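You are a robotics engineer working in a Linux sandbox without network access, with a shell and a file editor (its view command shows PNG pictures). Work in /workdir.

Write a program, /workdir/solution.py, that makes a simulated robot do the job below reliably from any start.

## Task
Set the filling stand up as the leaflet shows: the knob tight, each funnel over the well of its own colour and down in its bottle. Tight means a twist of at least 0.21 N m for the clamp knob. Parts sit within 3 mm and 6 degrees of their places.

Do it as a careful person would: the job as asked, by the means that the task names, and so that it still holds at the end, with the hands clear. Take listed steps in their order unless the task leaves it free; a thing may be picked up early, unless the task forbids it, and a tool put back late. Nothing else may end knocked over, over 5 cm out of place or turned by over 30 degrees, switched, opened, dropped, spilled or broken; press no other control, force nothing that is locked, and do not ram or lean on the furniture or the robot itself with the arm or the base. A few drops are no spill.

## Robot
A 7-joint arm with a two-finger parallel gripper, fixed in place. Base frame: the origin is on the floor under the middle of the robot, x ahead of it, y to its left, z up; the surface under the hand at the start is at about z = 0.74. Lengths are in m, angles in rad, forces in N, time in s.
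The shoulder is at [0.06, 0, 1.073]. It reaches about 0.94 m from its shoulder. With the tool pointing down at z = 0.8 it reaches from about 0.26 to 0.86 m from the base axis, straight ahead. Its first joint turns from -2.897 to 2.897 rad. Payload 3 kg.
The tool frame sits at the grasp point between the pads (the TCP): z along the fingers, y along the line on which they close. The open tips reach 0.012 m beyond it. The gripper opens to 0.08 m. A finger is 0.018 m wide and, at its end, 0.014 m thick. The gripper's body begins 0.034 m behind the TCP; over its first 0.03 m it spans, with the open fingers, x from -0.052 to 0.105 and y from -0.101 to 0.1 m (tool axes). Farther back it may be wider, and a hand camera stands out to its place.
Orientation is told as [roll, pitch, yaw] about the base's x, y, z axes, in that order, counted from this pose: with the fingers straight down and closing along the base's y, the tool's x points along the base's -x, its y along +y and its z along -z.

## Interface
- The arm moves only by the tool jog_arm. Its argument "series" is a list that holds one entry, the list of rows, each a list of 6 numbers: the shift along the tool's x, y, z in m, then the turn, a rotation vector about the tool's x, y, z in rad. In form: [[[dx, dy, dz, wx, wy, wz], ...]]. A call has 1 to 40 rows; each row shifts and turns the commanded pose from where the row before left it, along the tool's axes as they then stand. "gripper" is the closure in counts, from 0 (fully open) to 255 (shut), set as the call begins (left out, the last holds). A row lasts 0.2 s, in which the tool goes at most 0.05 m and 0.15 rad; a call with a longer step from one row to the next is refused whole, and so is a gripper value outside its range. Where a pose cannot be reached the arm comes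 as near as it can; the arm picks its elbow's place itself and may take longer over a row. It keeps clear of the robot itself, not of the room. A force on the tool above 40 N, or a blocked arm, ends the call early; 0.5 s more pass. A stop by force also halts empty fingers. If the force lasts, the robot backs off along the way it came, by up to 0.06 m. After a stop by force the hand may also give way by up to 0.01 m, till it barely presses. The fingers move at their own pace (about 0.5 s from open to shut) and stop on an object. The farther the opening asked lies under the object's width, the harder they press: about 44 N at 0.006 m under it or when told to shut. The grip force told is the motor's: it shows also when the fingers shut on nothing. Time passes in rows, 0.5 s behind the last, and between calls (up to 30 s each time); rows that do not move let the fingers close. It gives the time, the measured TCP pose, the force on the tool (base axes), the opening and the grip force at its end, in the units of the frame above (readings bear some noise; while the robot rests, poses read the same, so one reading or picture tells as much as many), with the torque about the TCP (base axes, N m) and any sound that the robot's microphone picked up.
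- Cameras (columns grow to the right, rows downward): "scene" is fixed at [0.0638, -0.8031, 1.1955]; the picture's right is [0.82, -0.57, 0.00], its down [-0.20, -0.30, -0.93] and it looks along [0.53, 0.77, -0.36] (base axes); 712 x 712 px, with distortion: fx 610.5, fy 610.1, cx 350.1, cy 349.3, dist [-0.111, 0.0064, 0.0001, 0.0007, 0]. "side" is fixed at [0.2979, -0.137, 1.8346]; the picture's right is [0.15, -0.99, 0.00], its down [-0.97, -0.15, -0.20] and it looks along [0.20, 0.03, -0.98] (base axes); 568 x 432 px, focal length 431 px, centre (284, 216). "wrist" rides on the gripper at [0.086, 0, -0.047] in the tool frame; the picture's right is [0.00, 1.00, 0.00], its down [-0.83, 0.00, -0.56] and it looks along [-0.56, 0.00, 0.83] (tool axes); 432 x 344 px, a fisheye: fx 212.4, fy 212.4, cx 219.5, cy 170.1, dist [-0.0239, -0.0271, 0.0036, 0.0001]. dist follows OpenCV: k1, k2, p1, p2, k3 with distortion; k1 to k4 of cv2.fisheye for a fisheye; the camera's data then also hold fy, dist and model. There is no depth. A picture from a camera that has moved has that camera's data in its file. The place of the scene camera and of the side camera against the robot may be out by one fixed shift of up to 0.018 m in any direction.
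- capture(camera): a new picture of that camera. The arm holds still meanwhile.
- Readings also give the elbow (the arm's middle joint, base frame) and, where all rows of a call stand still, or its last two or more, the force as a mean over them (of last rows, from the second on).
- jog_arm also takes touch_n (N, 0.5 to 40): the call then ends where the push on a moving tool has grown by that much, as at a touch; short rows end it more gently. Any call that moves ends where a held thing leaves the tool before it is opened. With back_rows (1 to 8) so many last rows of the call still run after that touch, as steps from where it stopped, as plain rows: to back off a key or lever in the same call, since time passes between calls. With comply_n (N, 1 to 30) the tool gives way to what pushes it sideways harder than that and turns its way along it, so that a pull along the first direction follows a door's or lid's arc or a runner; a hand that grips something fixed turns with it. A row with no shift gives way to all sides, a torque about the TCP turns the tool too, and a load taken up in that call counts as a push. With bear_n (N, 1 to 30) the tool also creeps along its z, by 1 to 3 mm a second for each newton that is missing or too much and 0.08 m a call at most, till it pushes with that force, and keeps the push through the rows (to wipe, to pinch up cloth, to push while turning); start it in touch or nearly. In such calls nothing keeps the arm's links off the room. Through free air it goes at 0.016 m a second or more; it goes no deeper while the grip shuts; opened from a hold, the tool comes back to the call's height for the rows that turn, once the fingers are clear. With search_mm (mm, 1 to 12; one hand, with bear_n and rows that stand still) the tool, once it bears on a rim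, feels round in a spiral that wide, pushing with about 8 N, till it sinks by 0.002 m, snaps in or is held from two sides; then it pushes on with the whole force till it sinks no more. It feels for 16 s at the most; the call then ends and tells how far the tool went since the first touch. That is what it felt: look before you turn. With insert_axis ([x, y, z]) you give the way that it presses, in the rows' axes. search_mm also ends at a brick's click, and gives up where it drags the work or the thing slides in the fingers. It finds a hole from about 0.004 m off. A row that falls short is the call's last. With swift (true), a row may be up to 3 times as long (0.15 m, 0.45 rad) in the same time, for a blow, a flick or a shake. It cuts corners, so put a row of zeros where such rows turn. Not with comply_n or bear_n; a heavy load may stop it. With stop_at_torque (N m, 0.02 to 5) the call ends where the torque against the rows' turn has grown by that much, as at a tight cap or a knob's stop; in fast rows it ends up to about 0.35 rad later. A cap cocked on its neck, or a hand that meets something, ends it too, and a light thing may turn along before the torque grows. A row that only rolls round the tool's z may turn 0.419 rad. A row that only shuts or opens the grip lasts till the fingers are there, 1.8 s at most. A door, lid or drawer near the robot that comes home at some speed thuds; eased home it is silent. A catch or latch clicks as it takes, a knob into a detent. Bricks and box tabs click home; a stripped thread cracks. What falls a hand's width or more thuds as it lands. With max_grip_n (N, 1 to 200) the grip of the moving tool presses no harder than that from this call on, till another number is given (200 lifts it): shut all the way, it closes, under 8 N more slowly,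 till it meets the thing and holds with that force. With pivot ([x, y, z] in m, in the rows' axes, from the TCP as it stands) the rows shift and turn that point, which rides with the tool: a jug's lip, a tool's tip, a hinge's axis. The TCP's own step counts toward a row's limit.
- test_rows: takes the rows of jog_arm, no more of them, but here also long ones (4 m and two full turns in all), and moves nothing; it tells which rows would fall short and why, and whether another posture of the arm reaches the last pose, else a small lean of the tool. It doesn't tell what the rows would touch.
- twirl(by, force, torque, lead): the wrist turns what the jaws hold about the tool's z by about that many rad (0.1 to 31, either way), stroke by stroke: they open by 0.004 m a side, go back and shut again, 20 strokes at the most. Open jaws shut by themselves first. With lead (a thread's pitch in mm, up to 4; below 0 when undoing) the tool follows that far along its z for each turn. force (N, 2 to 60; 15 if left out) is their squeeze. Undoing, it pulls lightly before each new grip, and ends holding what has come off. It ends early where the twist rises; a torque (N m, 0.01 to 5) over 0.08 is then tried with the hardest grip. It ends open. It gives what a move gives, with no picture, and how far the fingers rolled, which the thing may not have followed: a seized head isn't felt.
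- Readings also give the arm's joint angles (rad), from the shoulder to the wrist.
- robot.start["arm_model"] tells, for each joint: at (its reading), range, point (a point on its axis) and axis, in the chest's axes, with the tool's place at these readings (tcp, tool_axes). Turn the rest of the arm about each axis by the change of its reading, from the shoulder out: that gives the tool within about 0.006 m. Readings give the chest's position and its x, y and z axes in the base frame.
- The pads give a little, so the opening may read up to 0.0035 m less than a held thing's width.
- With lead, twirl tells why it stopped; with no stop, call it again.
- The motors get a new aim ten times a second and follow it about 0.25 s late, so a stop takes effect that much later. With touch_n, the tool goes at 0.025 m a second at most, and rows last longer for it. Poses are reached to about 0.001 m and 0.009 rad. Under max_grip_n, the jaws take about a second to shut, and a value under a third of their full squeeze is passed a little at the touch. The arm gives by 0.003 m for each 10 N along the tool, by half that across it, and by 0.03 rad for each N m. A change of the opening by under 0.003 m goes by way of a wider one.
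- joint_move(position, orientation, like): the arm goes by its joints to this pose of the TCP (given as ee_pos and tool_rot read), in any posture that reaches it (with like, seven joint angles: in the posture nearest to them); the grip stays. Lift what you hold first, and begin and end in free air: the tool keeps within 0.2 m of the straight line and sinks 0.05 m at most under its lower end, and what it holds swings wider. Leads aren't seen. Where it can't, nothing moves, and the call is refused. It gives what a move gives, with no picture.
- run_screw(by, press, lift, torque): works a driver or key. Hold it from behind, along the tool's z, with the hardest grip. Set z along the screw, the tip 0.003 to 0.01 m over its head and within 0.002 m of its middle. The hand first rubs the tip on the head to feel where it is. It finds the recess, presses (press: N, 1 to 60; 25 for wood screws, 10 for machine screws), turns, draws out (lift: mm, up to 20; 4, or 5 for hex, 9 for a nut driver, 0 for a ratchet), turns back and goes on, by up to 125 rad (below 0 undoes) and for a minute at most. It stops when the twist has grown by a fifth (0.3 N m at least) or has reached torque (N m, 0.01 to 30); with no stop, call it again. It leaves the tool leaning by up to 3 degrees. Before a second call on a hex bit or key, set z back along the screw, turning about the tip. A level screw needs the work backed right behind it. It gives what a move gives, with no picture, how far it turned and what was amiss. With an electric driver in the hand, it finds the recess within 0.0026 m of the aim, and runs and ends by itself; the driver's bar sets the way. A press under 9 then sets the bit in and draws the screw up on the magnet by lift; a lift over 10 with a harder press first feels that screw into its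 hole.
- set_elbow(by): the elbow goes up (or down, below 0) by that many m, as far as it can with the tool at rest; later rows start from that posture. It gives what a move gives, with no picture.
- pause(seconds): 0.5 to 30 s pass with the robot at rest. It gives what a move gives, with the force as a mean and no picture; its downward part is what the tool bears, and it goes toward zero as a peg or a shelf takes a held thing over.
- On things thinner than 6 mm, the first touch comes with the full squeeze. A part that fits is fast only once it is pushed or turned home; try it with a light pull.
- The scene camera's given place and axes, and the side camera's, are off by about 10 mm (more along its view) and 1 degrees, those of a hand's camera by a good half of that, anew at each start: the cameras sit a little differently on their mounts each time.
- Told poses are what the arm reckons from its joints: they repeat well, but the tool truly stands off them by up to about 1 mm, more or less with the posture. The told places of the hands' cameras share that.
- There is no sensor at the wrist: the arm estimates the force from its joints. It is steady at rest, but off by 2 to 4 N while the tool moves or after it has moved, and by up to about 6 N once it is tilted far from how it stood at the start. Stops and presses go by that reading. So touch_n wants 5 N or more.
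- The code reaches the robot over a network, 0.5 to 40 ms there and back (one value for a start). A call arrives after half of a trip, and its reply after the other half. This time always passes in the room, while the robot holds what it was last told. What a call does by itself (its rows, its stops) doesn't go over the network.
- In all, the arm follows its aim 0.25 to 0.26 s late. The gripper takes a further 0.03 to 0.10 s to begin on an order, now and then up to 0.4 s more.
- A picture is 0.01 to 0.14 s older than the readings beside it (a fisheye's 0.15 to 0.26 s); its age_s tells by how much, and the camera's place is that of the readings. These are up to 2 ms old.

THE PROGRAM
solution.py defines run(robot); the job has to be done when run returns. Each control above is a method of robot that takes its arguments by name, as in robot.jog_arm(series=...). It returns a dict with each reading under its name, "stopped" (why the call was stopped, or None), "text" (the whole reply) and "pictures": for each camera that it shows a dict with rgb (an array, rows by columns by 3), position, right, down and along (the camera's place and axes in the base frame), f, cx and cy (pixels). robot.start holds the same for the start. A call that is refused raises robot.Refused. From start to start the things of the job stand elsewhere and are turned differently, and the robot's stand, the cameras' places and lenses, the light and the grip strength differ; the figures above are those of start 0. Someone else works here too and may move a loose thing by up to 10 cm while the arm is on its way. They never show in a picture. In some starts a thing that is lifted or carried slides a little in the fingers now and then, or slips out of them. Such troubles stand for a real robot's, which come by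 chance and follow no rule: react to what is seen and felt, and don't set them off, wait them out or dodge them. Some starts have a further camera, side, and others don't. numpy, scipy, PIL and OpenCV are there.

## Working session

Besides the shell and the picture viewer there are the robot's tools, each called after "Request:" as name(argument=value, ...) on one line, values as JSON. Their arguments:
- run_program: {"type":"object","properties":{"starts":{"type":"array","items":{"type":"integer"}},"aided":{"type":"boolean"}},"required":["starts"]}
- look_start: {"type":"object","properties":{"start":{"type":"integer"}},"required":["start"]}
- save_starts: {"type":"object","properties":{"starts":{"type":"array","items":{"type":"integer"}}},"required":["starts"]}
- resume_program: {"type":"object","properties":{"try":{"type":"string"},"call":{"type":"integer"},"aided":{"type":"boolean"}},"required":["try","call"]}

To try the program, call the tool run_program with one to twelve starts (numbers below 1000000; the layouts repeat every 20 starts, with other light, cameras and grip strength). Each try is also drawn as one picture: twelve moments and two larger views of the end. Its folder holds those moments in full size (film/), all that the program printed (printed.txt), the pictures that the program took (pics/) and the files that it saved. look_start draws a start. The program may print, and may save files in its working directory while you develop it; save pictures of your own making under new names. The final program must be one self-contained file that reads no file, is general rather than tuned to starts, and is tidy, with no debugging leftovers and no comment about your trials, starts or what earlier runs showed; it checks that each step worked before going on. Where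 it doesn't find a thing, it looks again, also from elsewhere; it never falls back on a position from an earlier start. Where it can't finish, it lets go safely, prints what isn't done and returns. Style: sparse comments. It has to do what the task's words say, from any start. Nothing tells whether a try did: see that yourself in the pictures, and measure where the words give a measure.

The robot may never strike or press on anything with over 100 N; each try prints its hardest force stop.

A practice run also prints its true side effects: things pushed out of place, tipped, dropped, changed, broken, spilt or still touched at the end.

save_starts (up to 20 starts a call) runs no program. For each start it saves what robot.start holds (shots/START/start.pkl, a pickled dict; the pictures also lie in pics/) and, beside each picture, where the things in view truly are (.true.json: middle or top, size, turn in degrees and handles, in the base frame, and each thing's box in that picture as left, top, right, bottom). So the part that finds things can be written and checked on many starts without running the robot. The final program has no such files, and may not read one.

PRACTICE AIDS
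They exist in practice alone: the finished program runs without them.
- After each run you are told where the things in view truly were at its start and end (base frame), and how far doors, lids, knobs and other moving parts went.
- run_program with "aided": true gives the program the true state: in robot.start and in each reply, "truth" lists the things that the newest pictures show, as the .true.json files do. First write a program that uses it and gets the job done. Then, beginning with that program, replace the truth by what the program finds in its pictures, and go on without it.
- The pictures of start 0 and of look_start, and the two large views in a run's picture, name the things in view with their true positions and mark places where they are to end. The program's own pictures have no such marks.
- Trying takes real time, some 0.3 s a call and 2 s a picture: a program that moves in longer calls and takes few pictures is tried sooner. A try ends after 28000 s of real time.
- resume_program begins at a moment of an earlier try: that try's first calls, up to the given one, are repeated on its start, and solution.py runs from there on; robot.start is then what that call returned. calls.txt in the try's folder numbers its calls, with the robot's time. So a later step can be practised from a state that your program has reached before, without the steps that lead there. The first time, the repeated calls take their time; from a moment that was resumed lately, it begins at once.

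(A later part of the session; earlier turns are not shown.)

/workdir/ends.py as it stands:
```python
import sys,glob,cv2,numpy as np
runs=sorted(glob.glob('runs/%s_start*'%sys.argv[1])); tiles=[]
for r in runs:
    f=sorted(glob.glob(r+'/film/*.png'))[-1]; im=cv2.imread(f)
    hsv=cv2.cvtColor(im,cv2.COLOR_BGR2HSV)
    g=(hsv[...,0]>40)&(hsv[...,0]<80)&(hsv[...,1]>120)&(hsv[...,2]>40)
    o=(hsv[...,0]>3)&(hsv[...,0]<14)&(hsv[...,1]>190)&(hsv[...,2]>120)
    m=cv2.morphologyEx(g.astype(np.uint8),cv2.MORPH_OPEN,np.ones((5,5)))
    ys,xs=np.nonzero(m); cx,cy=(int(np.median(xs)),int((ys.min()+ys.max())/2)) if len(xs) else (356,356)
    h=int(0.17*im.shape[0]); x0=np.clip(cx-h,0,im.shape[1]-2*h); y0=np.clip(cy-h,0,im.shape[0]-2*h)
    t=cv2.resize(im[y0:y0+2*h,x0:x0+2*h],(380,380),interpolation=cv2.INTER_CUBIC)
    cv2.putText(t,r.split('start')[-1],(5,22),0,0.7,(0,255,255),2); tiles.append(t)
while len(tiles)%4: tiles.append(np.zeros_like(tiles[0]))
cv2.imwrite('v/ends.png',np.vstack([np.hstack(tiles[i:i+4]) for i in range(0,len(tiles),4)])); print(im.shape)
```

Request:
run_program(starts=[182,183,184,185,186,187,188,189,190,191,192,193])

```text
start 182: the program ran to its end; ended at 881 s after 492 calls; force stops 0; side effects: none; picture: runs/041_start182/film.png
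truly, at the start (base frame, m): filling stand middle [0.565, 0.524, 0.845], turned -7.0 degrees; funnel bridge middle [0.327, 0.639, 0.765], turned -45.0 degrees; open bottle middle [0.229, 0.784, 0.817], turned -76.0 degrees; filling funnel middle [0.861, 0.245, 0.763], turned -150.0 degrees; strainer cup middle [0.497, 0.277, 0.756], turned -73.0 degrees; open bottle middle [0.45, 0.774, 0.825], turned 32.0 degrees; filling funnel middle [0.727, 0.361, 0.788], turned 72.0 degrees; strainer cup middle [0.695, 0.116, 0.756], turned 89.0 degrees; clamp knob middle [0.428, 0.372, 0.749], turned 176.0 degrees; parts board middle [0.38, 0.692, 0.751], turned -45.0 degrees
truly, at the end (base frame, m): filling stand middle [0.565, 0.524, 0.845], turned -7.0 degrees; funnel bridge middle [0.565, 0.524, 0.932], turned -7.0 degrees; open bottle middle [0.633, 0.516, 0.83], turned -156.0 degrees; filling funnel middle [0.497, 0.533, 0.923], turned -106.0 degrees; strainer cup middle [0.633, 0.516, 0.961], turned -71.0 degrees; open bottle middle [0.498, 0.533, 0.83], turned 2.0 degrees; filling funnel middle [0.632, 0.515, 0.923], turned 65.0 degrees; strainer cup middle [0.497, 0.532, 0.961], turned 128.0 degrees; clamp knob middle [0.565, 0.524, 0.946], turned 148.0 degrees; leaflet middle [0.732, 0.715, 0.873], turned -44.0 degrees; parts board middle [0.762, 0.31, 0.772], turned -45.0 degrees; parts board middle [0.38, 0.692, 0.751], turned -45.0 degrees
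The knob is down and bears a twist of 0.49 N m.
The stand is set up.

start 183: the program ran to its end; ended at 867 s after 487 calls; force stops 0; side effects: none; picture: runs/041_start183/film.png
truly, at the start (base frame, m): filling stand middle [0.308, 0.553, 0.845], turned 137.0 degrees; funnel bridge middle [0.115, 0.78, 0.765], turned -45.0 degrees; open bottle middle [0.228, 0.776, 0.825], turned 25.0 degrees; filling funnel middle [0.547, 0.306, 0.788], turned -151.0 degrees; strainer cup middle [0.429, 0.621, 0.756], turned 49.0 degrees; open bottle middle [0.098, 0.487, 0.817], turned -179.0 degrees; filling funnel middle [0.694, 0.533, 0.78], turned -64.0 degrees; strainer cup middle [0.432, 0.32, 0.756], turned 75.0 degrees; clamp knob middle [0.595, 0.472, 0.757], turned 11.0 degrees
truly, at the end (base frame, m): filling stand middle [0.308, 0.553, 0.845], turned 136.0 degrees; funnel bridge middle [0.308, 0.553, 0.932], turned -43.0 degrees; open bottle middle [0.259, 0.6, 0.83], turned -43.0 degrees; filling funnel middle [0.357, 0.507, 0.923], turned -71.0 degrees; strainer cup middle [0.259, 0.6, 0.961], turned 60.0 degrees; open bottle middle [0.357, 0.506, 0.83], turned 161.0 degrees; filling funnel middle [0.258, 0.6, 0.923], turned -132.0 degrees; strainer cup middle [0.356, 0.507, 0.961], turned 93.0 degrees; clamp knob middle [0.308, 0.553, 0.946], turned -4.0 degrees; parts board middle [0.168, 0.833, 0.751], turned -45.0 degrees; leaflet middle [0.55, 0.797, 0.873], turned -44.0 degrees
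The knob is down and bears a twist of 0.65 N m.
The stand is set up.

start 184: the program ran to its end; ended at 975 s after 514 calls; force stops 0; side effects: none; picture: runs/041_start184/film.png
truly, at the start (base frame, m): filling stand middle [0.563, -0.163, 0.845], turned 159.0 degrees; funnel bridge middle [0.583, 0.12, 0.765], turned -90.0 degrees; open bottle middle [0.449, 0.158, 0.817], turned -54.0 degrees; filling funnel middle [0.719, -0.59, 0.78], turned -66.0 degrees; strainer cup middle [0.419, -0.407, 0.756], turned -43.0 degrees; open bottle middle [0.729, 0.119, 0.825], turned -179.0 degrees; filling funnel middle [0.63, -0.382, 0.788], turned 130.0 degrees; strainer cup middle [0.608, -0.508, 0.764], turned 169.0 degrees; clamp knob middle [0.732, -0.155, 0.749], turned 47.0 degrees; parts board middle [0.658, 0.12, 0.751], turned -90.0 degrees
truly, at the end (base frame, m): filling stand middle [0.564, -0.166, 0.845], turned 160.0 degrees; funnel bridge middle [0.564, -0.167, 0.932], turned 161.0 degrees; open bottle middle [0.627, -0.188, 0.83], turned -115.0 degrees; filling funnel middle [0.628, -0.19, 0.923], turned -38.0 degrees; strainer cup middle [0.627, -0.19, 0.961], turned -18.0 degrees; open bottle middle [0.5, -0.143, 0.83], turned 175.0 degrees; filling funnel middle [0.5, -0.144, 0.923], turned 143.0 degrees; strainer cup middle [0.5, -0.144, 0.961], turned -169.0 degrees; clamp knob middle [0.564, -0.166, 0.946], turned 4.0 degrees
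The knob is down and bears a twist of 0.70 N m.
The stand is set up.

start 185: the program ran to its end; ended at 908 s after 507 calls; force stops 0; side effects: none; picture: runs/041_start185/film.png
truly, at the start (base frame, m): filling stand middle [0.541, -0.012, 0.845], turned -15.0 degrees; funnel bridge middle [0.567, 0.254, 0.765], turned -98.0 degrees; open bottle middle [0.725, 0.066, 0.817], turned -170.0 degrees; filling funnel middle [0.836, -0.398, 0.78], turned 5.0 degrees; strainer cup middle [0.629, -0.513, 0.756], turned -6.0 degrees; open bottle middle [0.803, 0.314, 0.817], turned 122.0 degrees; filling funnel middle [0.607, -0.254, 0.788], turned 175.0 degrees; strainer cup middle [0.469, -0.167, 0.756], turned 74.0 degrees; clamp knob middle [0.584, -0.393, 0.757], turned 176.0 degrees; parts board middle [0.658, -0.32, 0.772], turned -90.0 degrees
truly, at the end (base frame, m): filling stand middle [0.541, -0.012, 0.845], turned -15.0 degrees; funnel bridge middle [0.54, -0.012, 0.932], turned 165.0 degrees; open bottle middle [0.608, -0.029, 0.83], turned 177.0 degrees; filling funnel middle [0.475, 0.006, 0.923], turned -144.0 degrees; strainer cup middle [0.476, 0.006, 0.961], turned 35.0 degrees; open bottle middle [0.474, 0.007, 0.83], turned -147.0 degrees; filling funnel middle [0.607, -0.03, 0.923], turned -160.0 degrees; strainer cup middle [0.608, -0.031, 0.961], turned 95.0 degrees; clamp knob middle [0.541, -0.012, 0.946], turned 155.0 degrees; parts board middle [0.641, 0.243, 0.751], turned -98.0 degrees
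The knob is down and bears a twist of 0.52 N m.
The stand is set up.

start 186: the program ran to its end; ended at 1005 s after 566 calls; force stops 0; side effects: none; picture: runs/041_start186/film.png
truly, at the start (base frame, m): filling stand middle [0.521, -0.205, 0.845], turned -89.0 degrees; funnel bridge middle [0.583, 0.07, 0.765], turned -90.0 degrees; open bottle middle [0.687, -0.189, 0.817], turned -6.0 degrees; filling funnel middle [0.687, -0.498, 0.788], turned -32.0 degrees; strainer cup middle [0.636, -0.34, 0.761], turned 88.0 degrees; open bottle middle [0.427, 0.024, 0.817], turned 22.0 degrees; filling funnel middle [0.721, -0.365, 0.788], turned 98.0 degrees; strainer cup middle [0.497, -0.524, 0.756], turned -24.0 degrees; clamp knob middle [0.387, -0.302, 0.749], turned 43.0 degrees
truly, at the end (base frame, m): filling stand middle [0.521, -0.205, 0.845], turned -90.0 degrees; funnel bridge middle [0.521, -0.205, 0.932], turned -90.0 degrees; open bottle middle [0.522, -0.273, 0.83], turned -27.0 degrees; filling funnel middle [0.52, -0.137, 0.923], turned 112.0 degrees; strainer cup middle [0.521, -0.136, 0.961], turned 103.0 degrees; open bottle middle [0.52, -0.136, 0.83], turned -25.0 degrees; filling funnel middle [0.522, -0.273, 0.923], turned 97.0 degrees; strainer cup middle [0.521, -0.274, 0.961], turned -6.0 degrees; clamp knob middle [0.521, -0.205, 0.946], turned 11.0 degrees; parts board middle [0.658, -0.47, 0.772], turned -90.0 degrees
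The knob is down and bears a twist of 0.68 N m.
The stand is set up.

start 187: the program ran to its end; ended at 976 s after 544 calls; force stops 0; side effects: none; picture: runs/041_start187/film.png
truly, at the start (base frame, m): filling stand middle [0.429, 0.297, 0.845], turned 41.0 degrees; funnel bridge middle [0.327, 0.568, 0.765], turned -45.0 degrees; open bottle middle [0.296, 0.811, 0.764], turned -142.0 degrees; filling funnel middle [0.652, 0.105, 0.78], turned -159.0 degrees; strainer cup middle [0.734, 0.423, 0.756], turned -41.0 degrees; open bottle middle [0.356, 0.431, 0.817], turned -32.0 degrees; filling funnel middle [0.605, 0.233, 0.788], turned 2.0 degrees; strainer cup middle [0.563, 0.487, 0.756], turned -1.0 degrees; clamp knob middle [0.706, 0.277, 0.757], turned -76.0 degrees
truly, at the end (base frame, m): filling stand middle [0.429, 0.297, 0.845], turned 41.0 degrees; funnel bridge middle [0.429, 0.298, 0.932], turned -139.0 degrees; open bottle middle [0.479, 0.341, 0.83], turned -124.0 degrees; filling funnel middle [0.377, 0.253, 0.923], turned -70.0 degrees; strainer cup middle [0.378, 0.253, 0.961], turned 7.0 degrees; open bottle middle [0.379, 0.253, 0.83], turned -13.0 degrees; filling funnel middle [0.48, 0.342, 0.923], turned 21.0 degrees; strainer cup middle [0.48, 0.342, 0.961], turned 9.0 degrees; clamp knob middle [0.429, 0.297, 0.946], turned -95.0 degrees
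The knob is down and bears a twist of 0.68 N m.
The stand is set up.

start 188: the program ran to its end; ended at 1021 s after 559 calls; force stops 0; side effects: none; picture: runs/041_start188/film.png
truly, at the start (base frame, m): filling stand middle [0.439, 0.011, 0.845], turned -101.0 degrees; funnel bridge middle [0.582, 0.313, 0.765], turned -86.0 degrees; open bottle middle [0.857, 0.361, 0.764], turned 94.0 degrees; filling funnel middle [0.579, -0.209, 0.788], turned -131.0 degrees; strainer cup middle [0.59, 0.011, 0.756], turned -146.0 degrees; open bottle middle [0.711, 0.266, 0.825], turned -86.0 degrees; filling funnel middle [0.602, 0.113, 0.78], turned -144.0 degrees; strainer cup middle [0.612, -0.321, 0.764], turned 6.0 degrees; clamp knob middle [0.651, -0.251, 0.757], turned -23.0 degrees; parts board middle [0.657, 0.318, 0.751], turned -86.0 degrees
truly, at the end (base frame, m): filling stand middle [0.439, 0.011, 0.845], turned -101.0 degrees; funnel bridge middle [0.439, 0.011, 0.932], turned -101.0 degrees; open bottle middle [0.426, -0.055, 0.83], turned 129.0 degrees; filling funnel middle [0.451, 0.078, 0.923], turned -130.0 degrees; strainer cup middle [0.427, -0.057, 0.961], turned -145.0 degrees; open bottle middle [0.453, 0.079, 0.83], turned -74.0 degrees; filling funnel middle [0.427, -0.056, 0.923], turned -162.0 degrees; strainer cup middle [0.451, 0.077, 0.961], turned 47.0 degrees; clamp knob middle [0.439, 0.011, 0.946], turned -65.0 degrees
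The knob is down and bears a twist of 0.45 N m.
The stand is set up.

start 189: the program ran to its end; ended at 1263 s after 729 calls; force stops 0; side effects: none; picture: runs/041_start189/film.png
truly, at the start (base frame, m): filling stand middle [0.657, 0.227, 0.845], turned -81.0 degrees; funnel bridge middle [0.562, 0.57, 0.765], turned -94.0 degrees; open bottle middle [0.685, 0.361, 0.774], turned -9.0 degrees; filling funnel middle [0.666, -0.072, 0.788], turned 89.0 degrees; strainer cup middle [0.819, -0.166, 0.756], turned 102.0 degrees; open bottle middle [0.509, 0.343, 0.817], turned -131.0 degrees; filling funnel middle [0.825, -0.043, 0.78], turned -142.0 degrees; strainer cup middle [0.593, -0.103, 0.764], turned -88.0 degrees; clamp knob middle [0.522, 0.246, 0.749], turned -146.0 degrees; parts board middle [0.637, 0.565, 0.751], turned -94.0 degrees
truly, at the end (base frame, m): filling stand middle [0.657, 0.227, 0.845], turned -81.0 degrees; funnel bridge middle [0.657, 0.228, 0.932], turned -81.0 degrees; open bottle middle [0.668, 0.161, 0.83], turned 171.0 degrees; filling funnel middle [0.646, 0.295, 0.923], turned 166.0 degrees; strainer cup middle [0.669, 0.16, 0.961], turned 127.0 degrees; open bottle middle [0.646, 0.296, 0.83], turned 175.0 degrees; filling funnel middle [0.669, 0.161, 0.923], turned -127.0 degrees; strainer cup middle [0.646, 0.296, 0.961], turned -56.0 degrees; clamp knob middle [0.657, 0.227, 0.946], turned 168.0 degrees; leaflet middle [0.904, 0.239, 0.873], turned -91.0 degrees; parts board middle [0.658, -0.02, 0.772], turned -90.0 degrees
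The knob is down and bears a twist of 0.62 N m.
The stand is set up.

start 190: the program ran to its end; ended at 916 s after 515 calls; force stops 0; side effects: none; picture: runs/041_start190/film.png
truly, at the start (base frame, m): filling stand middle [0.546, 0.437, 0.845], turned -124.0 degrees; funnel bridge middle [0.292, 0.603, 0.765], turned -45.0 degrees; open bottle middle [0.207, 0.757, 0.817], turned 133.0 degrees; filling funnel middle [0.776, 0.252, 0.788], turned 81.0 degrees; strainer cup middle [0.662, 0.232, 0.764], turned 58.0 degrees; open bottle middle [0.486, 0.565, 0.817], turned 179.0 degrees; filling funnel middle [0.628, 0.126, 0.78], turned -147.0 degrees; strainer cup middle [0.746, 0.065, 0.756], turned 80.0 degrees; clamp knob middle [0.448, 0.151, 0.749], turned -92.0 degrees; parts board middle [0.345, 0.656, 0.751], turned -45.0 degrees; parts board middle [0.727, 0.274, 0.772], turned -45.0 degrees
truly, at the end (base frame, m): filling stand middle [0.547, 0.436, 0.845], turned -124.0 degrees; funnel bridge middle [0.547, 0.437, 0.932], turned -124.0 degrees; open bottle middle [0.585, 0.493, 0.83], turned 156.0 degrees; filling funnel middle [0.585, 0.493, 0.923], turned 104.0 degrees; strainer cup middle [0.509, 0.38, 0.961], turned 78.0 degrees; open bottle middle [0.51, 0.38, 0.83], turned 159.0 degrees; filling funnel middle [0.509, 0.38, 0.923], turned -47.0 degrees; strainer cup middle [0.586, 0.492, 0.961], turned 122.0 degrees; clamp knob middle [0.547, 0.436, 0.946], turned -101.0 degrees; parts board middle [0.727, 0.274, 0.772], turned -45.0 degrees
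The knob is down and bears a twist of 0.44 N m.
The stand is set up.

start 191: the program ran to its end; ended at 1111 s after 619 calls; force stops 0; side effects: none; picture: runs/041_start191/film.png
truly, at the start (base frame, m): filling stand middle [0.597, -0.09, 0.845], turned 171.0 degrees; funnel bridge middle [0.54, 0.133, 0.765], turned -82.0 degrees; open bottle middle [0.602, 0.243, 0.825], turned 14.0 degrees; filling funnel middle [0.699, -0.527, 0.788], turned -25.0 degrees; strainer cup middle [0.67, -0.365, 0.764], turned -94.0 degrees; open bottle middle [0.733, -0.066, 0.764], turned 164.0 degrees; filling funnel middle [0.531, -0.22, 0.78], turned -83.0 degrees; strainer cup middle [0.454, -0.544, 0.756], turned -91.0 degrees; clamp knob middle [0.766, -0.097, 0.749], turned -144.0 degrees; parts board middle [0.658, -0.42, 0.772], turned -90.0 degrees
truly, at the end (base frame, m): filling stand middle [0.597, -0.09, 0.845], turned 171.0 degrees; funnel bridge middle [0.597, -0.091, 0.932], turned 171.0 degrees; open bottle middle [0.665, -0.1, 0.83], turned 5.0 degrees; filling funnel middle [0.665, -0.102, 0.923], turned 6.0 degrees; strainer cup middle [0.666, -0.101, 0.961], turned -73.0 degrees; open bottle middle [0.532, -0.079, 0.83], turned -38.0 degrees; filling funnel middle [0.529, -0.08, 0.923], turned 178.0 degrees; strainer cup middle [0.53, -0.079, 0.961], turned -54.0 degrees; clamp knob middle [0.597, -0.09, 0.946], turned 159.0 degrees; parts board middle [0.614, 0.143, 0.751], turned -82.0 degrees; leaflet middle [0.913, -0.12, 0.873], turned -85.0 degrees
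Trying again: the part has slipped
Trying again: the hand met something on its way to the knob
The knob is down and bears a twist of 0.69 N m.
Trying again: the funnel seems to have moved
The stand is set up.

start 192: the program ran to its end; ended at 985 s after 525 calls; force stops 0; side effects: none; picture: runs/041_start192/film.png
truly, at the start (base frame, m): filling stand middle [0.592, -0.066, 0.845], turned 85.0 degrees; funnel bridge middle [0.528, 0.273, 0.765], turned -111.0 degrees; open bottle middle [0.798, 0.177, 0.764], turned -110.0 degrees; filling funnel middle [0.888, -0.337, 0.78], turned 95.0 degrees; strainer cup middle [0.457, -0.326, 0.756], turned -14.0 degrees; open bottle middle [0.455, 0.033, 0.817], turned 96.0 degrees; filling funnel middle [0.642, -0.3, 0.788], turned 101.0 degrees; strainer cup middle [0.542, -0.496, 0.756], turned 68.0 degrees; clamp knob middle [0.479, -0.108, 0.749], turned -129.0 degrees; parts board middle [0.598, 0.246, 0.751], turned -111.0 degrees
truly, at the end (base frame, m): filling stand middle [0.592, -0.066, 0.845], turned 85.0 degrees; funnel bridge middle [0.592, -0.066, 0.932], turned -95.0 degrees; open bottle middle [0.586, -0.133, 0.83], turned 2.0 degrees; filling funnel middle [0.587, -0.134, 0.923], turned 161.0 degrees; strainer cup middle [0.586, -0.133, 0.961], turned 12.0 degrees; open bottle middle [0.598, 0.001, 0.83], turned 36.0 degrees; filling funnel middle [0.597, 0.003, 0.923], turned 111.0 degrees; strainer cup middle [0.597, 0.002, 0.961], turned 119.0 degrees; clamp knob middle [0.592, -0.066, 0.946], turned -160.0 degrees; leaflet middle [0.923, -0.068, 0.873], turned -91.0 degrees; parts board middle [0.598, 0.246, 0.751], turned -111.0 degrees; parts board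 middle [0.648, -0.304, 0.772], turned -91.0 degrees
The knob is down and bears a twist of 0.62 N m.
The stand is set up.

start 193: the program ran to its end; ended at 1075 s after 596 calls; force stops 0; side effects: none; picture: runs/041_start193/film.png
truly, at the start (base frame, m): filling stand middle [0.617, -0.002, 0.845], turned -7.0 degrees; funnel bridge middle [0.583, 0.22, 0.765], turned -90.0 degrees; open bottle middle [0.863, 0.302, 0.764], turned -82.0 degrees; filling funnel middle [0.852, -0.334, 0.78], turned -8.0 degrees; strainer cup middle [0.482, -0.344, 0.756], turned 54.0 degrees; open bottle middle [0.457, 0.229, 0.817], turned -171.0 degrees; filling funnel middle [0.647, -0.468, 0.78], turned 48.0 degrees; strainer cup middle [0.454, -0.245, 0.756], turned 44.0 degrees; clamp knob middle [0.717, -0.183, 0.749], turned -138.0 degrees; parts board middle [0.658, -0.32, 0.772], turned -90.0 degrees
truly, at the end (base frame, m): filling stand middle [0.615, -0.002, 0.845], turned -7.0 degrees; funnel bridge middle [0.615, -0.002, 0.932], turned 173.0 degrees; open bottle middle [0.548, 0.008, 0.83], turned 13.0 degrees; filling funnel middle [0.548, 0.006, 0.923], turned 17.0 degrees; strainer cup middle [0.549, 0.006, 0.961], turned 97.0 degrees; open bottle middle [0.683, -0.01, 0.83], turned 178.0 degrees; filling funnel middle [0.683, -0.01, 0.923], turned 90.0 degrees; strainer cup middle [0.684, -0.01, 0.961], turned 73.0 degrees; clamp knob middle [0.615, -0.002, 0.946], turned 177.0 degrees; leaflet middle [0.916, -0.068, 0.873], turned -94.0 degrees; parts board middle [0.658, 0.22, 0.751], turned -90.0 degrees
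The knob is down and bears a twist of 0.60 N m.
The stand is set up.
```

```bash
cd /workdir && export OMP_NUM_THREADS=1 OPENBLAS_NUM_THREADS=1 && python3 ends.py 041 && cat offs.py && cat runs/041_start191/printed.txt | head -30; ls runs/041_start191
```

```text
(400, 640, 3)
import sys,re,numpy as np
for line in sys.stdin:
    name,rest=line.split(':',1)
    T=[(m[0].strip(),np.array(eval(m[1])),float(m[2])) for m in re.findall(r'([a-z ]+) middle (\[[^\]]+\]), turned (-?[\d.]+)',rest)]
    s=[t for t in T if 'stand' in t[0]][0]; a=np.radians(s[2]); ax=np.array([np.cos(a),np.sin(a)]); out={}
    for n,p,y in T:
        k=n.split()[-1]
        if k in('stand','board','leaflet'): continue
        d=p[:2]-s[1][:2]; e=np.linalg.norm(d) if k in('bridge','knob') else min(np.linalg.norm(d-0.068*ax),np.linalg.norm(d+0.068*ax))
        out.setdefault(k,[]).append(round(e*1000,1))
    print(name,out)
Trying again: the part has slipped
Trying again: the hand met something on its way to the knob
The knob is down and bears a twist of 0.69 N m.
Trying again: the funnel seems to have moved
The stand is set up.
calls.txt
film
film.png
pics
printed.txt
solution.py
```

View /workdir/v/ends.png

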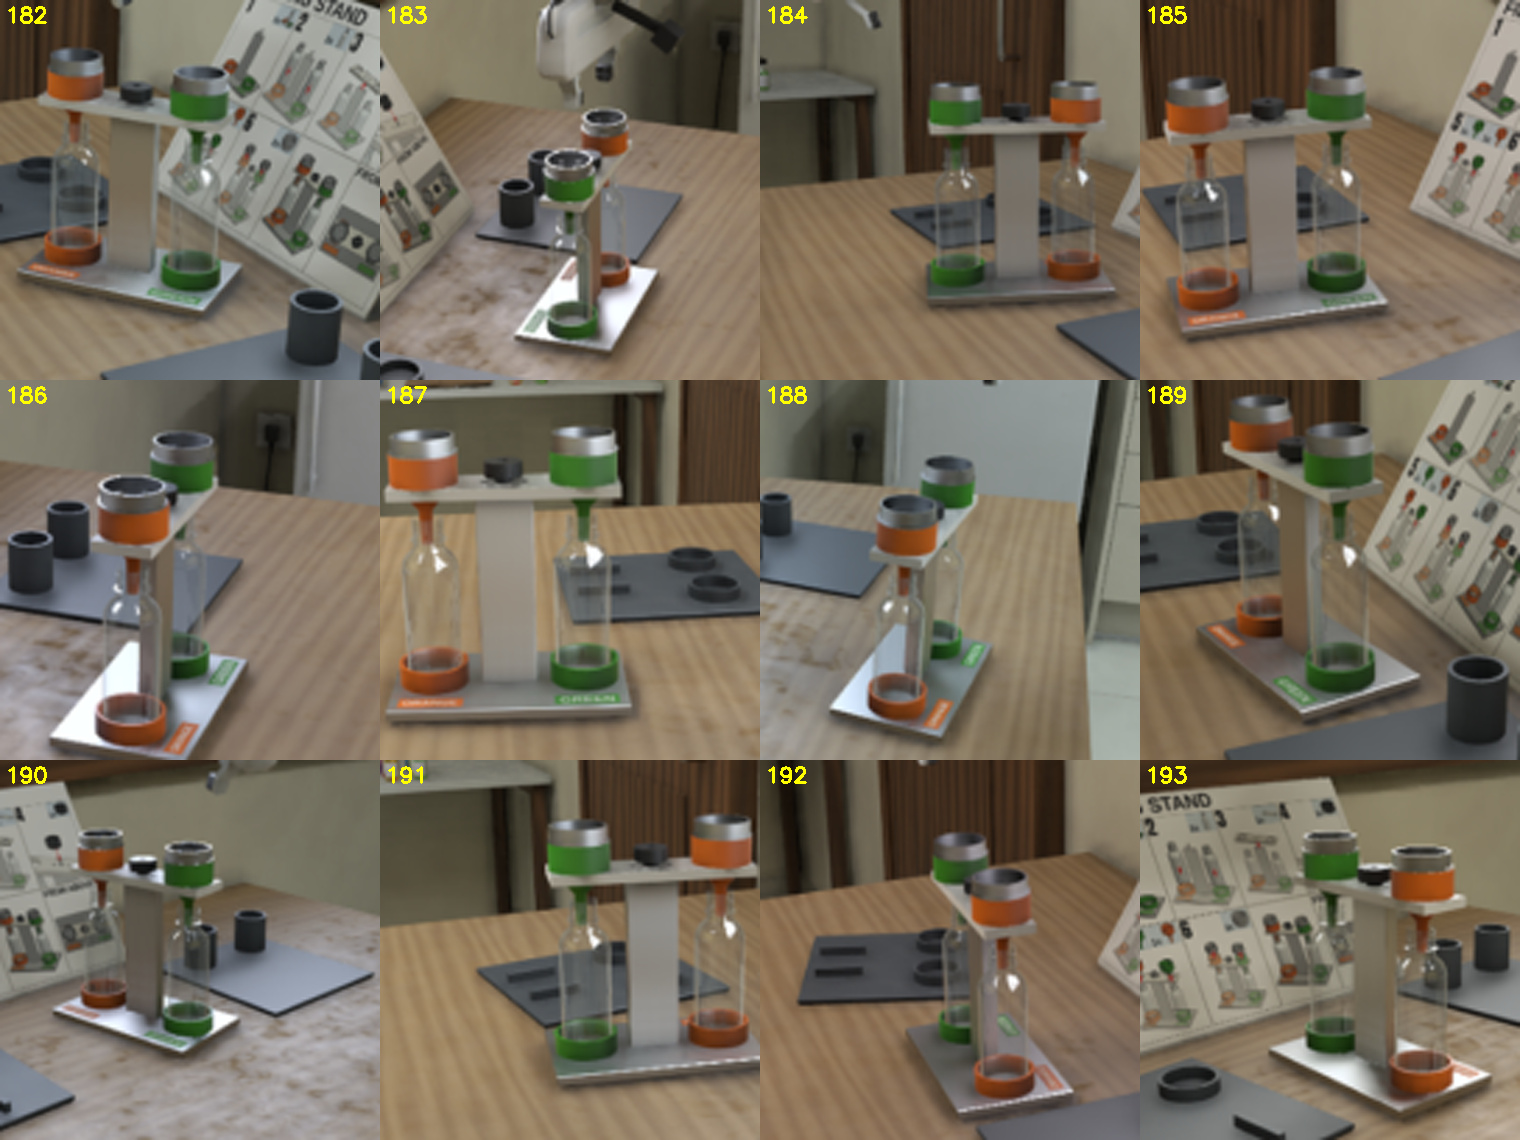

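```bash
cd /workdir && python3 offs.py <<'E'
182: filling stand middle [0.565, 0.524, 0.845], turned -7.0 degrees; funnel bridge middle [0.565, 0.524, 0.932], turned -7.0 degrees; open bottle middle [0.633, 0.516, 0.83], turned -156.0 degrees; filling funnel middle [0.497, 0.533, 0.923], turned -106.0 degrees; strainer cup middle [0.633, 0.516, 0.961], turned -71.0 degrees; open bottle middle [0.498, 0.533, 0.83], turned 2.0 degrees; filling funnel middle [0.632, 0.515, 0.923], turned 65.0 degrees; strainer cup middle [0.497, 0.532, 0.961], turned 128.0 degrees; clamp knob middle [0.565, 0.524, 0.946], turned 148.0 degrees
183: filling stand middle [0.308, 0.553, 0.845], turned 136.0 degrees; funnel bridge middle [0.308, 0.553, 0.932], turned -43.0 degrees; open bottle middle [0.259, 0.6, 0.83], turned -43.0 degrees; filling funnel middle [0.357, 0.507, 0.923], turned -71.0 degrees; strainer cup middle [0.259, 0.6, 0.961], turned 60.0 degrees; open bottle middle [0.357, 0.506, 0.83], turned 161.0 degrees; filling funnel middle [0.258, 0.6, 0.923], turned -132.0 degrees; strainer cup middle [0.356, 0.507, 0.961], turned 93.0 degrees; clamp knob middle [0.308, 0.553, 0.946], turned -4.0 degrees
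184: filling stand middle [0.564, -0.166, 0.845], turned 160.0 degrees; funnel bridge middle [0.564, -0.167, 0.932], turned 161.0 degrees; open bottle middle [0.627, -0.188, 0.83], turned -115.0 degrees; filling funnel middle [0.628, -0.19, 0.923], turned -38.0 degrees; strainer cup middle [0.627, -0.19, 0.961], turned -18.0 degrees; open bottle middle [0.5, -0.143, 0.83], turned 175.0 degrees; filling funnel middle [0.5, -0.144, 0.923], turned 143.0 degrees; strainer cup middle [0.5, -0.144, 0.961], turned -169.0 degrees; clamp knob middle [0.564, -0.166, 0.946], turned 4.0 degrees
185: filling stand middle [0.541, -0.012, 0.845], turned -15.0 degrees; funnel bridge middle [0.54, -0.012, 0.932], turned 165.0 degrees; open bottle middle [0.608, -0.029, 0.83], turned 177.0 degrees; filling funnel middle [0.475, 0.006, 0.923], turned -144.0 degrees; strainer cup middle [0.476, 0.006, 0.961], turned 35.0 degrees; open bottle middle [0.474, 0.007, 0.83], turned -147.0 degrees; filling funnel middle [0.607, -0.03, 0.923], turned -160.0 degrees; strainer cup middle [0.608, -0.031, 0.961], turned 95.0 degrees; clamp knob middle [0.541, -0.012, 0.946], turned 155.0 degrees
186: filling stand middle [0.521, -0.205, 0.845], turned -90.0 degrees; funnel bridge middle [0.521, -0.205, 0.932], turned -90.0 degrees; open bottle middle [0.522, -0.273, 0.83], turned -27.0 degrees; filling funnel middle [0.52, -0.137, 0.923], turned 112.0 degrees; strainer cup middle [0.521, -0.136, 0.961], turned 103.0 degrees; open bottle middle [0.52, -0.136, 0.83], turned -25.0 degrees; filling funnel middle [0.522, -0.273, 0.923], turned 97.0 degrees; strainer cup middle [0.521, -0.274, 0.961], turned -6.0 degrees; clamp knob middle [0.521, -0.205, 0.946], turned 11.0 degrees
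187: filling stand middle [0.429, 0.297, 0.845], turned 41.0 degrees; funnel bridge middle [0.429, 0.298, 0.932], turned -139.0 degrees; open bottle middle [0.479, 0.341, 0.83], turned -124.0 degrees; filling funnel middle [0.377, 0.253, 0.923], turned -70.0 degrees; strainer cup middle [0.378, 0.253, 0.961], turned 7.0 degrees; open bottle middle [0.379, 0.253, 0.83], turned -13.0 degrees; filling funnel middle [0.48, 0.342, 0.923], turned 21.0 degrees; strainer cup middle [0.48, 0.342, 0.961], turned 9.0 degrees; clamp knob middle [0.429, 0.297, 0.946], turned -95.0 degrees
188: filling stand middle [0.439, 0.011, 0.845], turned -101.0 degrees; funnel bridge middle [0.439, 0.011, 0.932], turned -101.0 degrees; open bottle middle [0.426, -0.055, 0.83], turned 129.0 degrees; filling funnel middle [0.451, 0.078, 0.923], turned -130.0 degrees; strainer cup middle [0.427, -0.057, 0.961], turned -145.0 degrees; open bottle middle [0.453, 0.079, 0.83], turned -74.0 degrees; filling funnel middle [0.427, -0.056, 0.923], turned -162.0 degrees; strainer cup middle [0.451, 0.077, 0.961], turned 47.0 degrees; clamp knob middle [0.439, 0.011, 0.946], turned -65.0 degrees
189: filling stand middle [0.657, 0.227, 0.845], turned -81.0 degrees; funnel bridge middle [0.657, 0.228, 0.932], turned -81.0 degrees; open bottle middle [0.668, 0.161, 0.83], turned 171.0 degrees; filling funnel middle [0.646, 0.295, 0.923], turned 166.0 degrees; strainer cup middle [0.669, 0.16, 0.961], turned 127.0 degrees; open bottle middle [0.646, 0.296, 0.83], turned 175.0 degrees; filling funnel middle [0.669, 0.161, 0.923], turned -127.0 degrees; strainer cup middle [0.646, 0.296, 0.961], turned -56.0 degrees; clamp knob middle [0.657, 0.227, 0.946], turned 168.0 degrees
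190: filling stand middle [0.547, 0.436, 0.845], turned -124.0 degrees; funnel bridge middle [0.547, 0.437, 0.932], turned -124.0 degrees; open bottle middle [0.585, 0.493, 0.83], turned 156.0 degrees; filling funnel middle [0.585, 0.493, 0.923], turned 104.0 degrees; strainer cup middle [0.509, 0.38, 0.961], turned 78.0 degrees; open bottle middle [0.51, 0.38, 0.83], turned 159.0 degrees; filling funnel middle [0.509, 0.38, 0.923], turned -47.0 degrees; strainer cup middle [0.586, 0.492, 0.961], turned 122.0 degrees; clamp knob middle [0.547, 0.436, 0.946], turned -101.0 degrees
191: filling stand middle [0.597, -0.09, 0.845], turned 171.0 degrees; funnel bridge middle [0.597, -0.091, 0.932], turned 171.0 degrees; open bottle middle [0.665, -0.1, 0.83], turned 5.0 degrees; filling funnel middle [0.665, -0.102, 0.923], turned 6.0 degrees; strainer cup middle [0.666, -0.101, 0.961], turned -73.0 degrees; open bottle middle [0.532, -0.079, 0.83], turned -38.0 degrees; filling funnel middle [0.529, -0.08, 0.923], turned 178.0 degrees; strainer cup middle [0.53, -0.079, 0.961], turned -54.0 degrees; clamp knob middle [0.597, -0.09, 0.946], turned 159.0 degrees
192: filling stand middle [0.592, -0.066, 0.845], turned 85.0 degrees; funnel bridge middle [0.592, -0.066, 0.932], turned -95.0 degrees; open bottle middle [0.586, -0.133, 0.83], turned 2.0 degrees; filling funnel middle [0.587, -0.134, 0.923], turned 161.0 degrees; strainer cup middle [0.586, -0.133, 0.961], turned 12.0 degrees; open bottle middle [0.598, 0.001, 0.83], turned 36.0 degrees; filling funnel middle [0.597, 0.003, 0.923], turned 111.0 degrees; strainer cup middle [0.597, 0.002, 0.961], turned 119.0 degrees; clamp knob middle [0.592, -0.066, 0.946], turned -160.0 degrees
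193: filling stand middle [0.615, -0.002, 0.845], turned -7.0 degrees; funnel bridge middle [0.615, -0.002, 0.932], turned 173.0 degrees; open bottle middle [0.548, 0.008, 0.83], turned 13.0 degrees; filling funnel middle [0.548, 0.006, 0.923], turned 17.0 degrees; strainer cup middle [0.549, 0.006, 0.961], turned 97.0 degrees; open bottle middle [0.683, -0.01, 0.83], turned 178.0 degrees; filling funnel middle [0.683, -0.01, 0.923], turned 90.0 degrees; strainer cup middle [0.684, -0.01, 0.961], turned 73.0 degrees; clamp knob middle [0.615, -0.002, 0.946], turned 177.0 degrees
E
head -5 runs/041_start191/calls.txt | cut -c1-250; grep -n -i "left\|slip\|thud\|touch" runs/041_start191/calls.txt | cut -c1-260 | head -40; for s in 182 183 184 185 186 187 188 189 190 191 192 193; do echo $s $(grep -c -i thud runs/041_start$s/calls.txt); done; cmp solution.py runs/041_start191/solution.py && echo same
```

```text
182 {'bridge': [np.float64(0.0)], 'bottle': [np.float64(0.6), np.float64(0.9)], 'funnel': [np.float64(0.9), np.float64(0.9)], 'cup': [np.float64(0.6), np.float64(0.6)], 'knob': [np.float64(0.0)]}
183 {'bridge': [np.float64(0.0)], 'bottle': [np.float64(0.3), np.float64(0.3)], 'funnel': [np.float64(1.2), np.float64(1.1)], 'cup': [np.float64(0.3), np.float64(1.5)], 'knob': [np.float64(0.0)]}
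184 {'bridge': [np.float64(1.0)], 'bottle': [np.float64(1.5), np.float64(0.3)], 'funnel': [np.float64(0.7), np.float64(1.3)], 'cup': [np.float64(1.2), np.float64(1.3)], 'knob': [np.float64(0.0)]}
185 {'bridge': [np.float64(1.0)], 'bottle': [np.float64(1.4), np.float64(1.9)], 'funnel': [np.float64(0.5), np.float64(0.5)], 'cup': [np.float64(0.8), np.float64(1.9)], 'knob': [np.float64(0.0)]}
186 {'bridge': [np.float64(0.0)], 'bottle': [np.float64(1.0), np.float64(1.4)], 'funnel': [np.float64(1.0), np.float64(1.0)], 'cup': [np.float64(1.0), np.float64(1.0)], 'knob': [np.float64(0.0)]}
187 {'bridge': [np.float64(1.0)], 'bottle': [np.float64(1.5), np.float64(1.5)], 'funnel': [np.float64(0.9), np.float64(0.5)], 'cup': [np.float64(0.7), np.float64(0.5)], 'knob': [np.float64(0.0)]}
188 {'bridge': [np.float64(0.0)], 'bottle': [np.float64(0.8), np.float64(1.6)], 'funnel': [np.float64(1.0), np.float64(1.0)], 'cup': [np.float64(1.6), np.float64(1.2)], 'knob': [np.float64(0.0)]}
189 {'bridge': [np.float64(1.0)], 'bottle': [np.float64(1.2), np.float64(1.9)], 'funnel': [np.float64(0.9), np.float64(1.8)], 'cup': [np.float64(1.4), np.float64(1.9)], 'knob': [np.float64(0.0)]}
190 {'bridge': [np.float64(1.0)], 'bottle': [np.float64(0.6), np.float64(1.1)], 'funnel': [np.float64(0.6), np.float64(0.4)], 'cup': [np.float64(0.4), np.float64(1.0)], 'knob': [np.float64(0.0)]}
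191 {'bridge': [np.float64(1.0)], 'bottle': [np.float64(1.1), np.float64(2.2)], 'funnel': [np.float64(1.6), np.float64(1.1)], 'cup': [np.float64(1.9), np.float64(0.4)], 'knob': [np.float64(0.0)]}
192 {'bridge': [np.float64(0.0)], 'bottle': [np.float64(0.7), np.float64(0.7)], 'funnel': [np.float64(1.0), np.float64(1.6)], 'cup': [np.float64(0.7), np.float64(1.0)], 'knob': [np.float64(0.0)]}
193 {'bridge': [np.float64(0.0)], 'bottle': [np.float64(1.8), np.float64(0.6)], 'funnel': [np.float64(0.6), np.float64(0.6)], 'cup': [np.float64(1.5), np.float64(1.5)], 'knob': [np.float64(0.0)]}
1 1.1 s jog_arm
2 3.0 s joint_move
3 4.8 s joint_move
4 5.8 s pause
5 5.9 s capture
182 0
183 0
184 0
185 0
186 0
187 0
188 0
189 0
190 0
191 0
192 0
193 0
same
```

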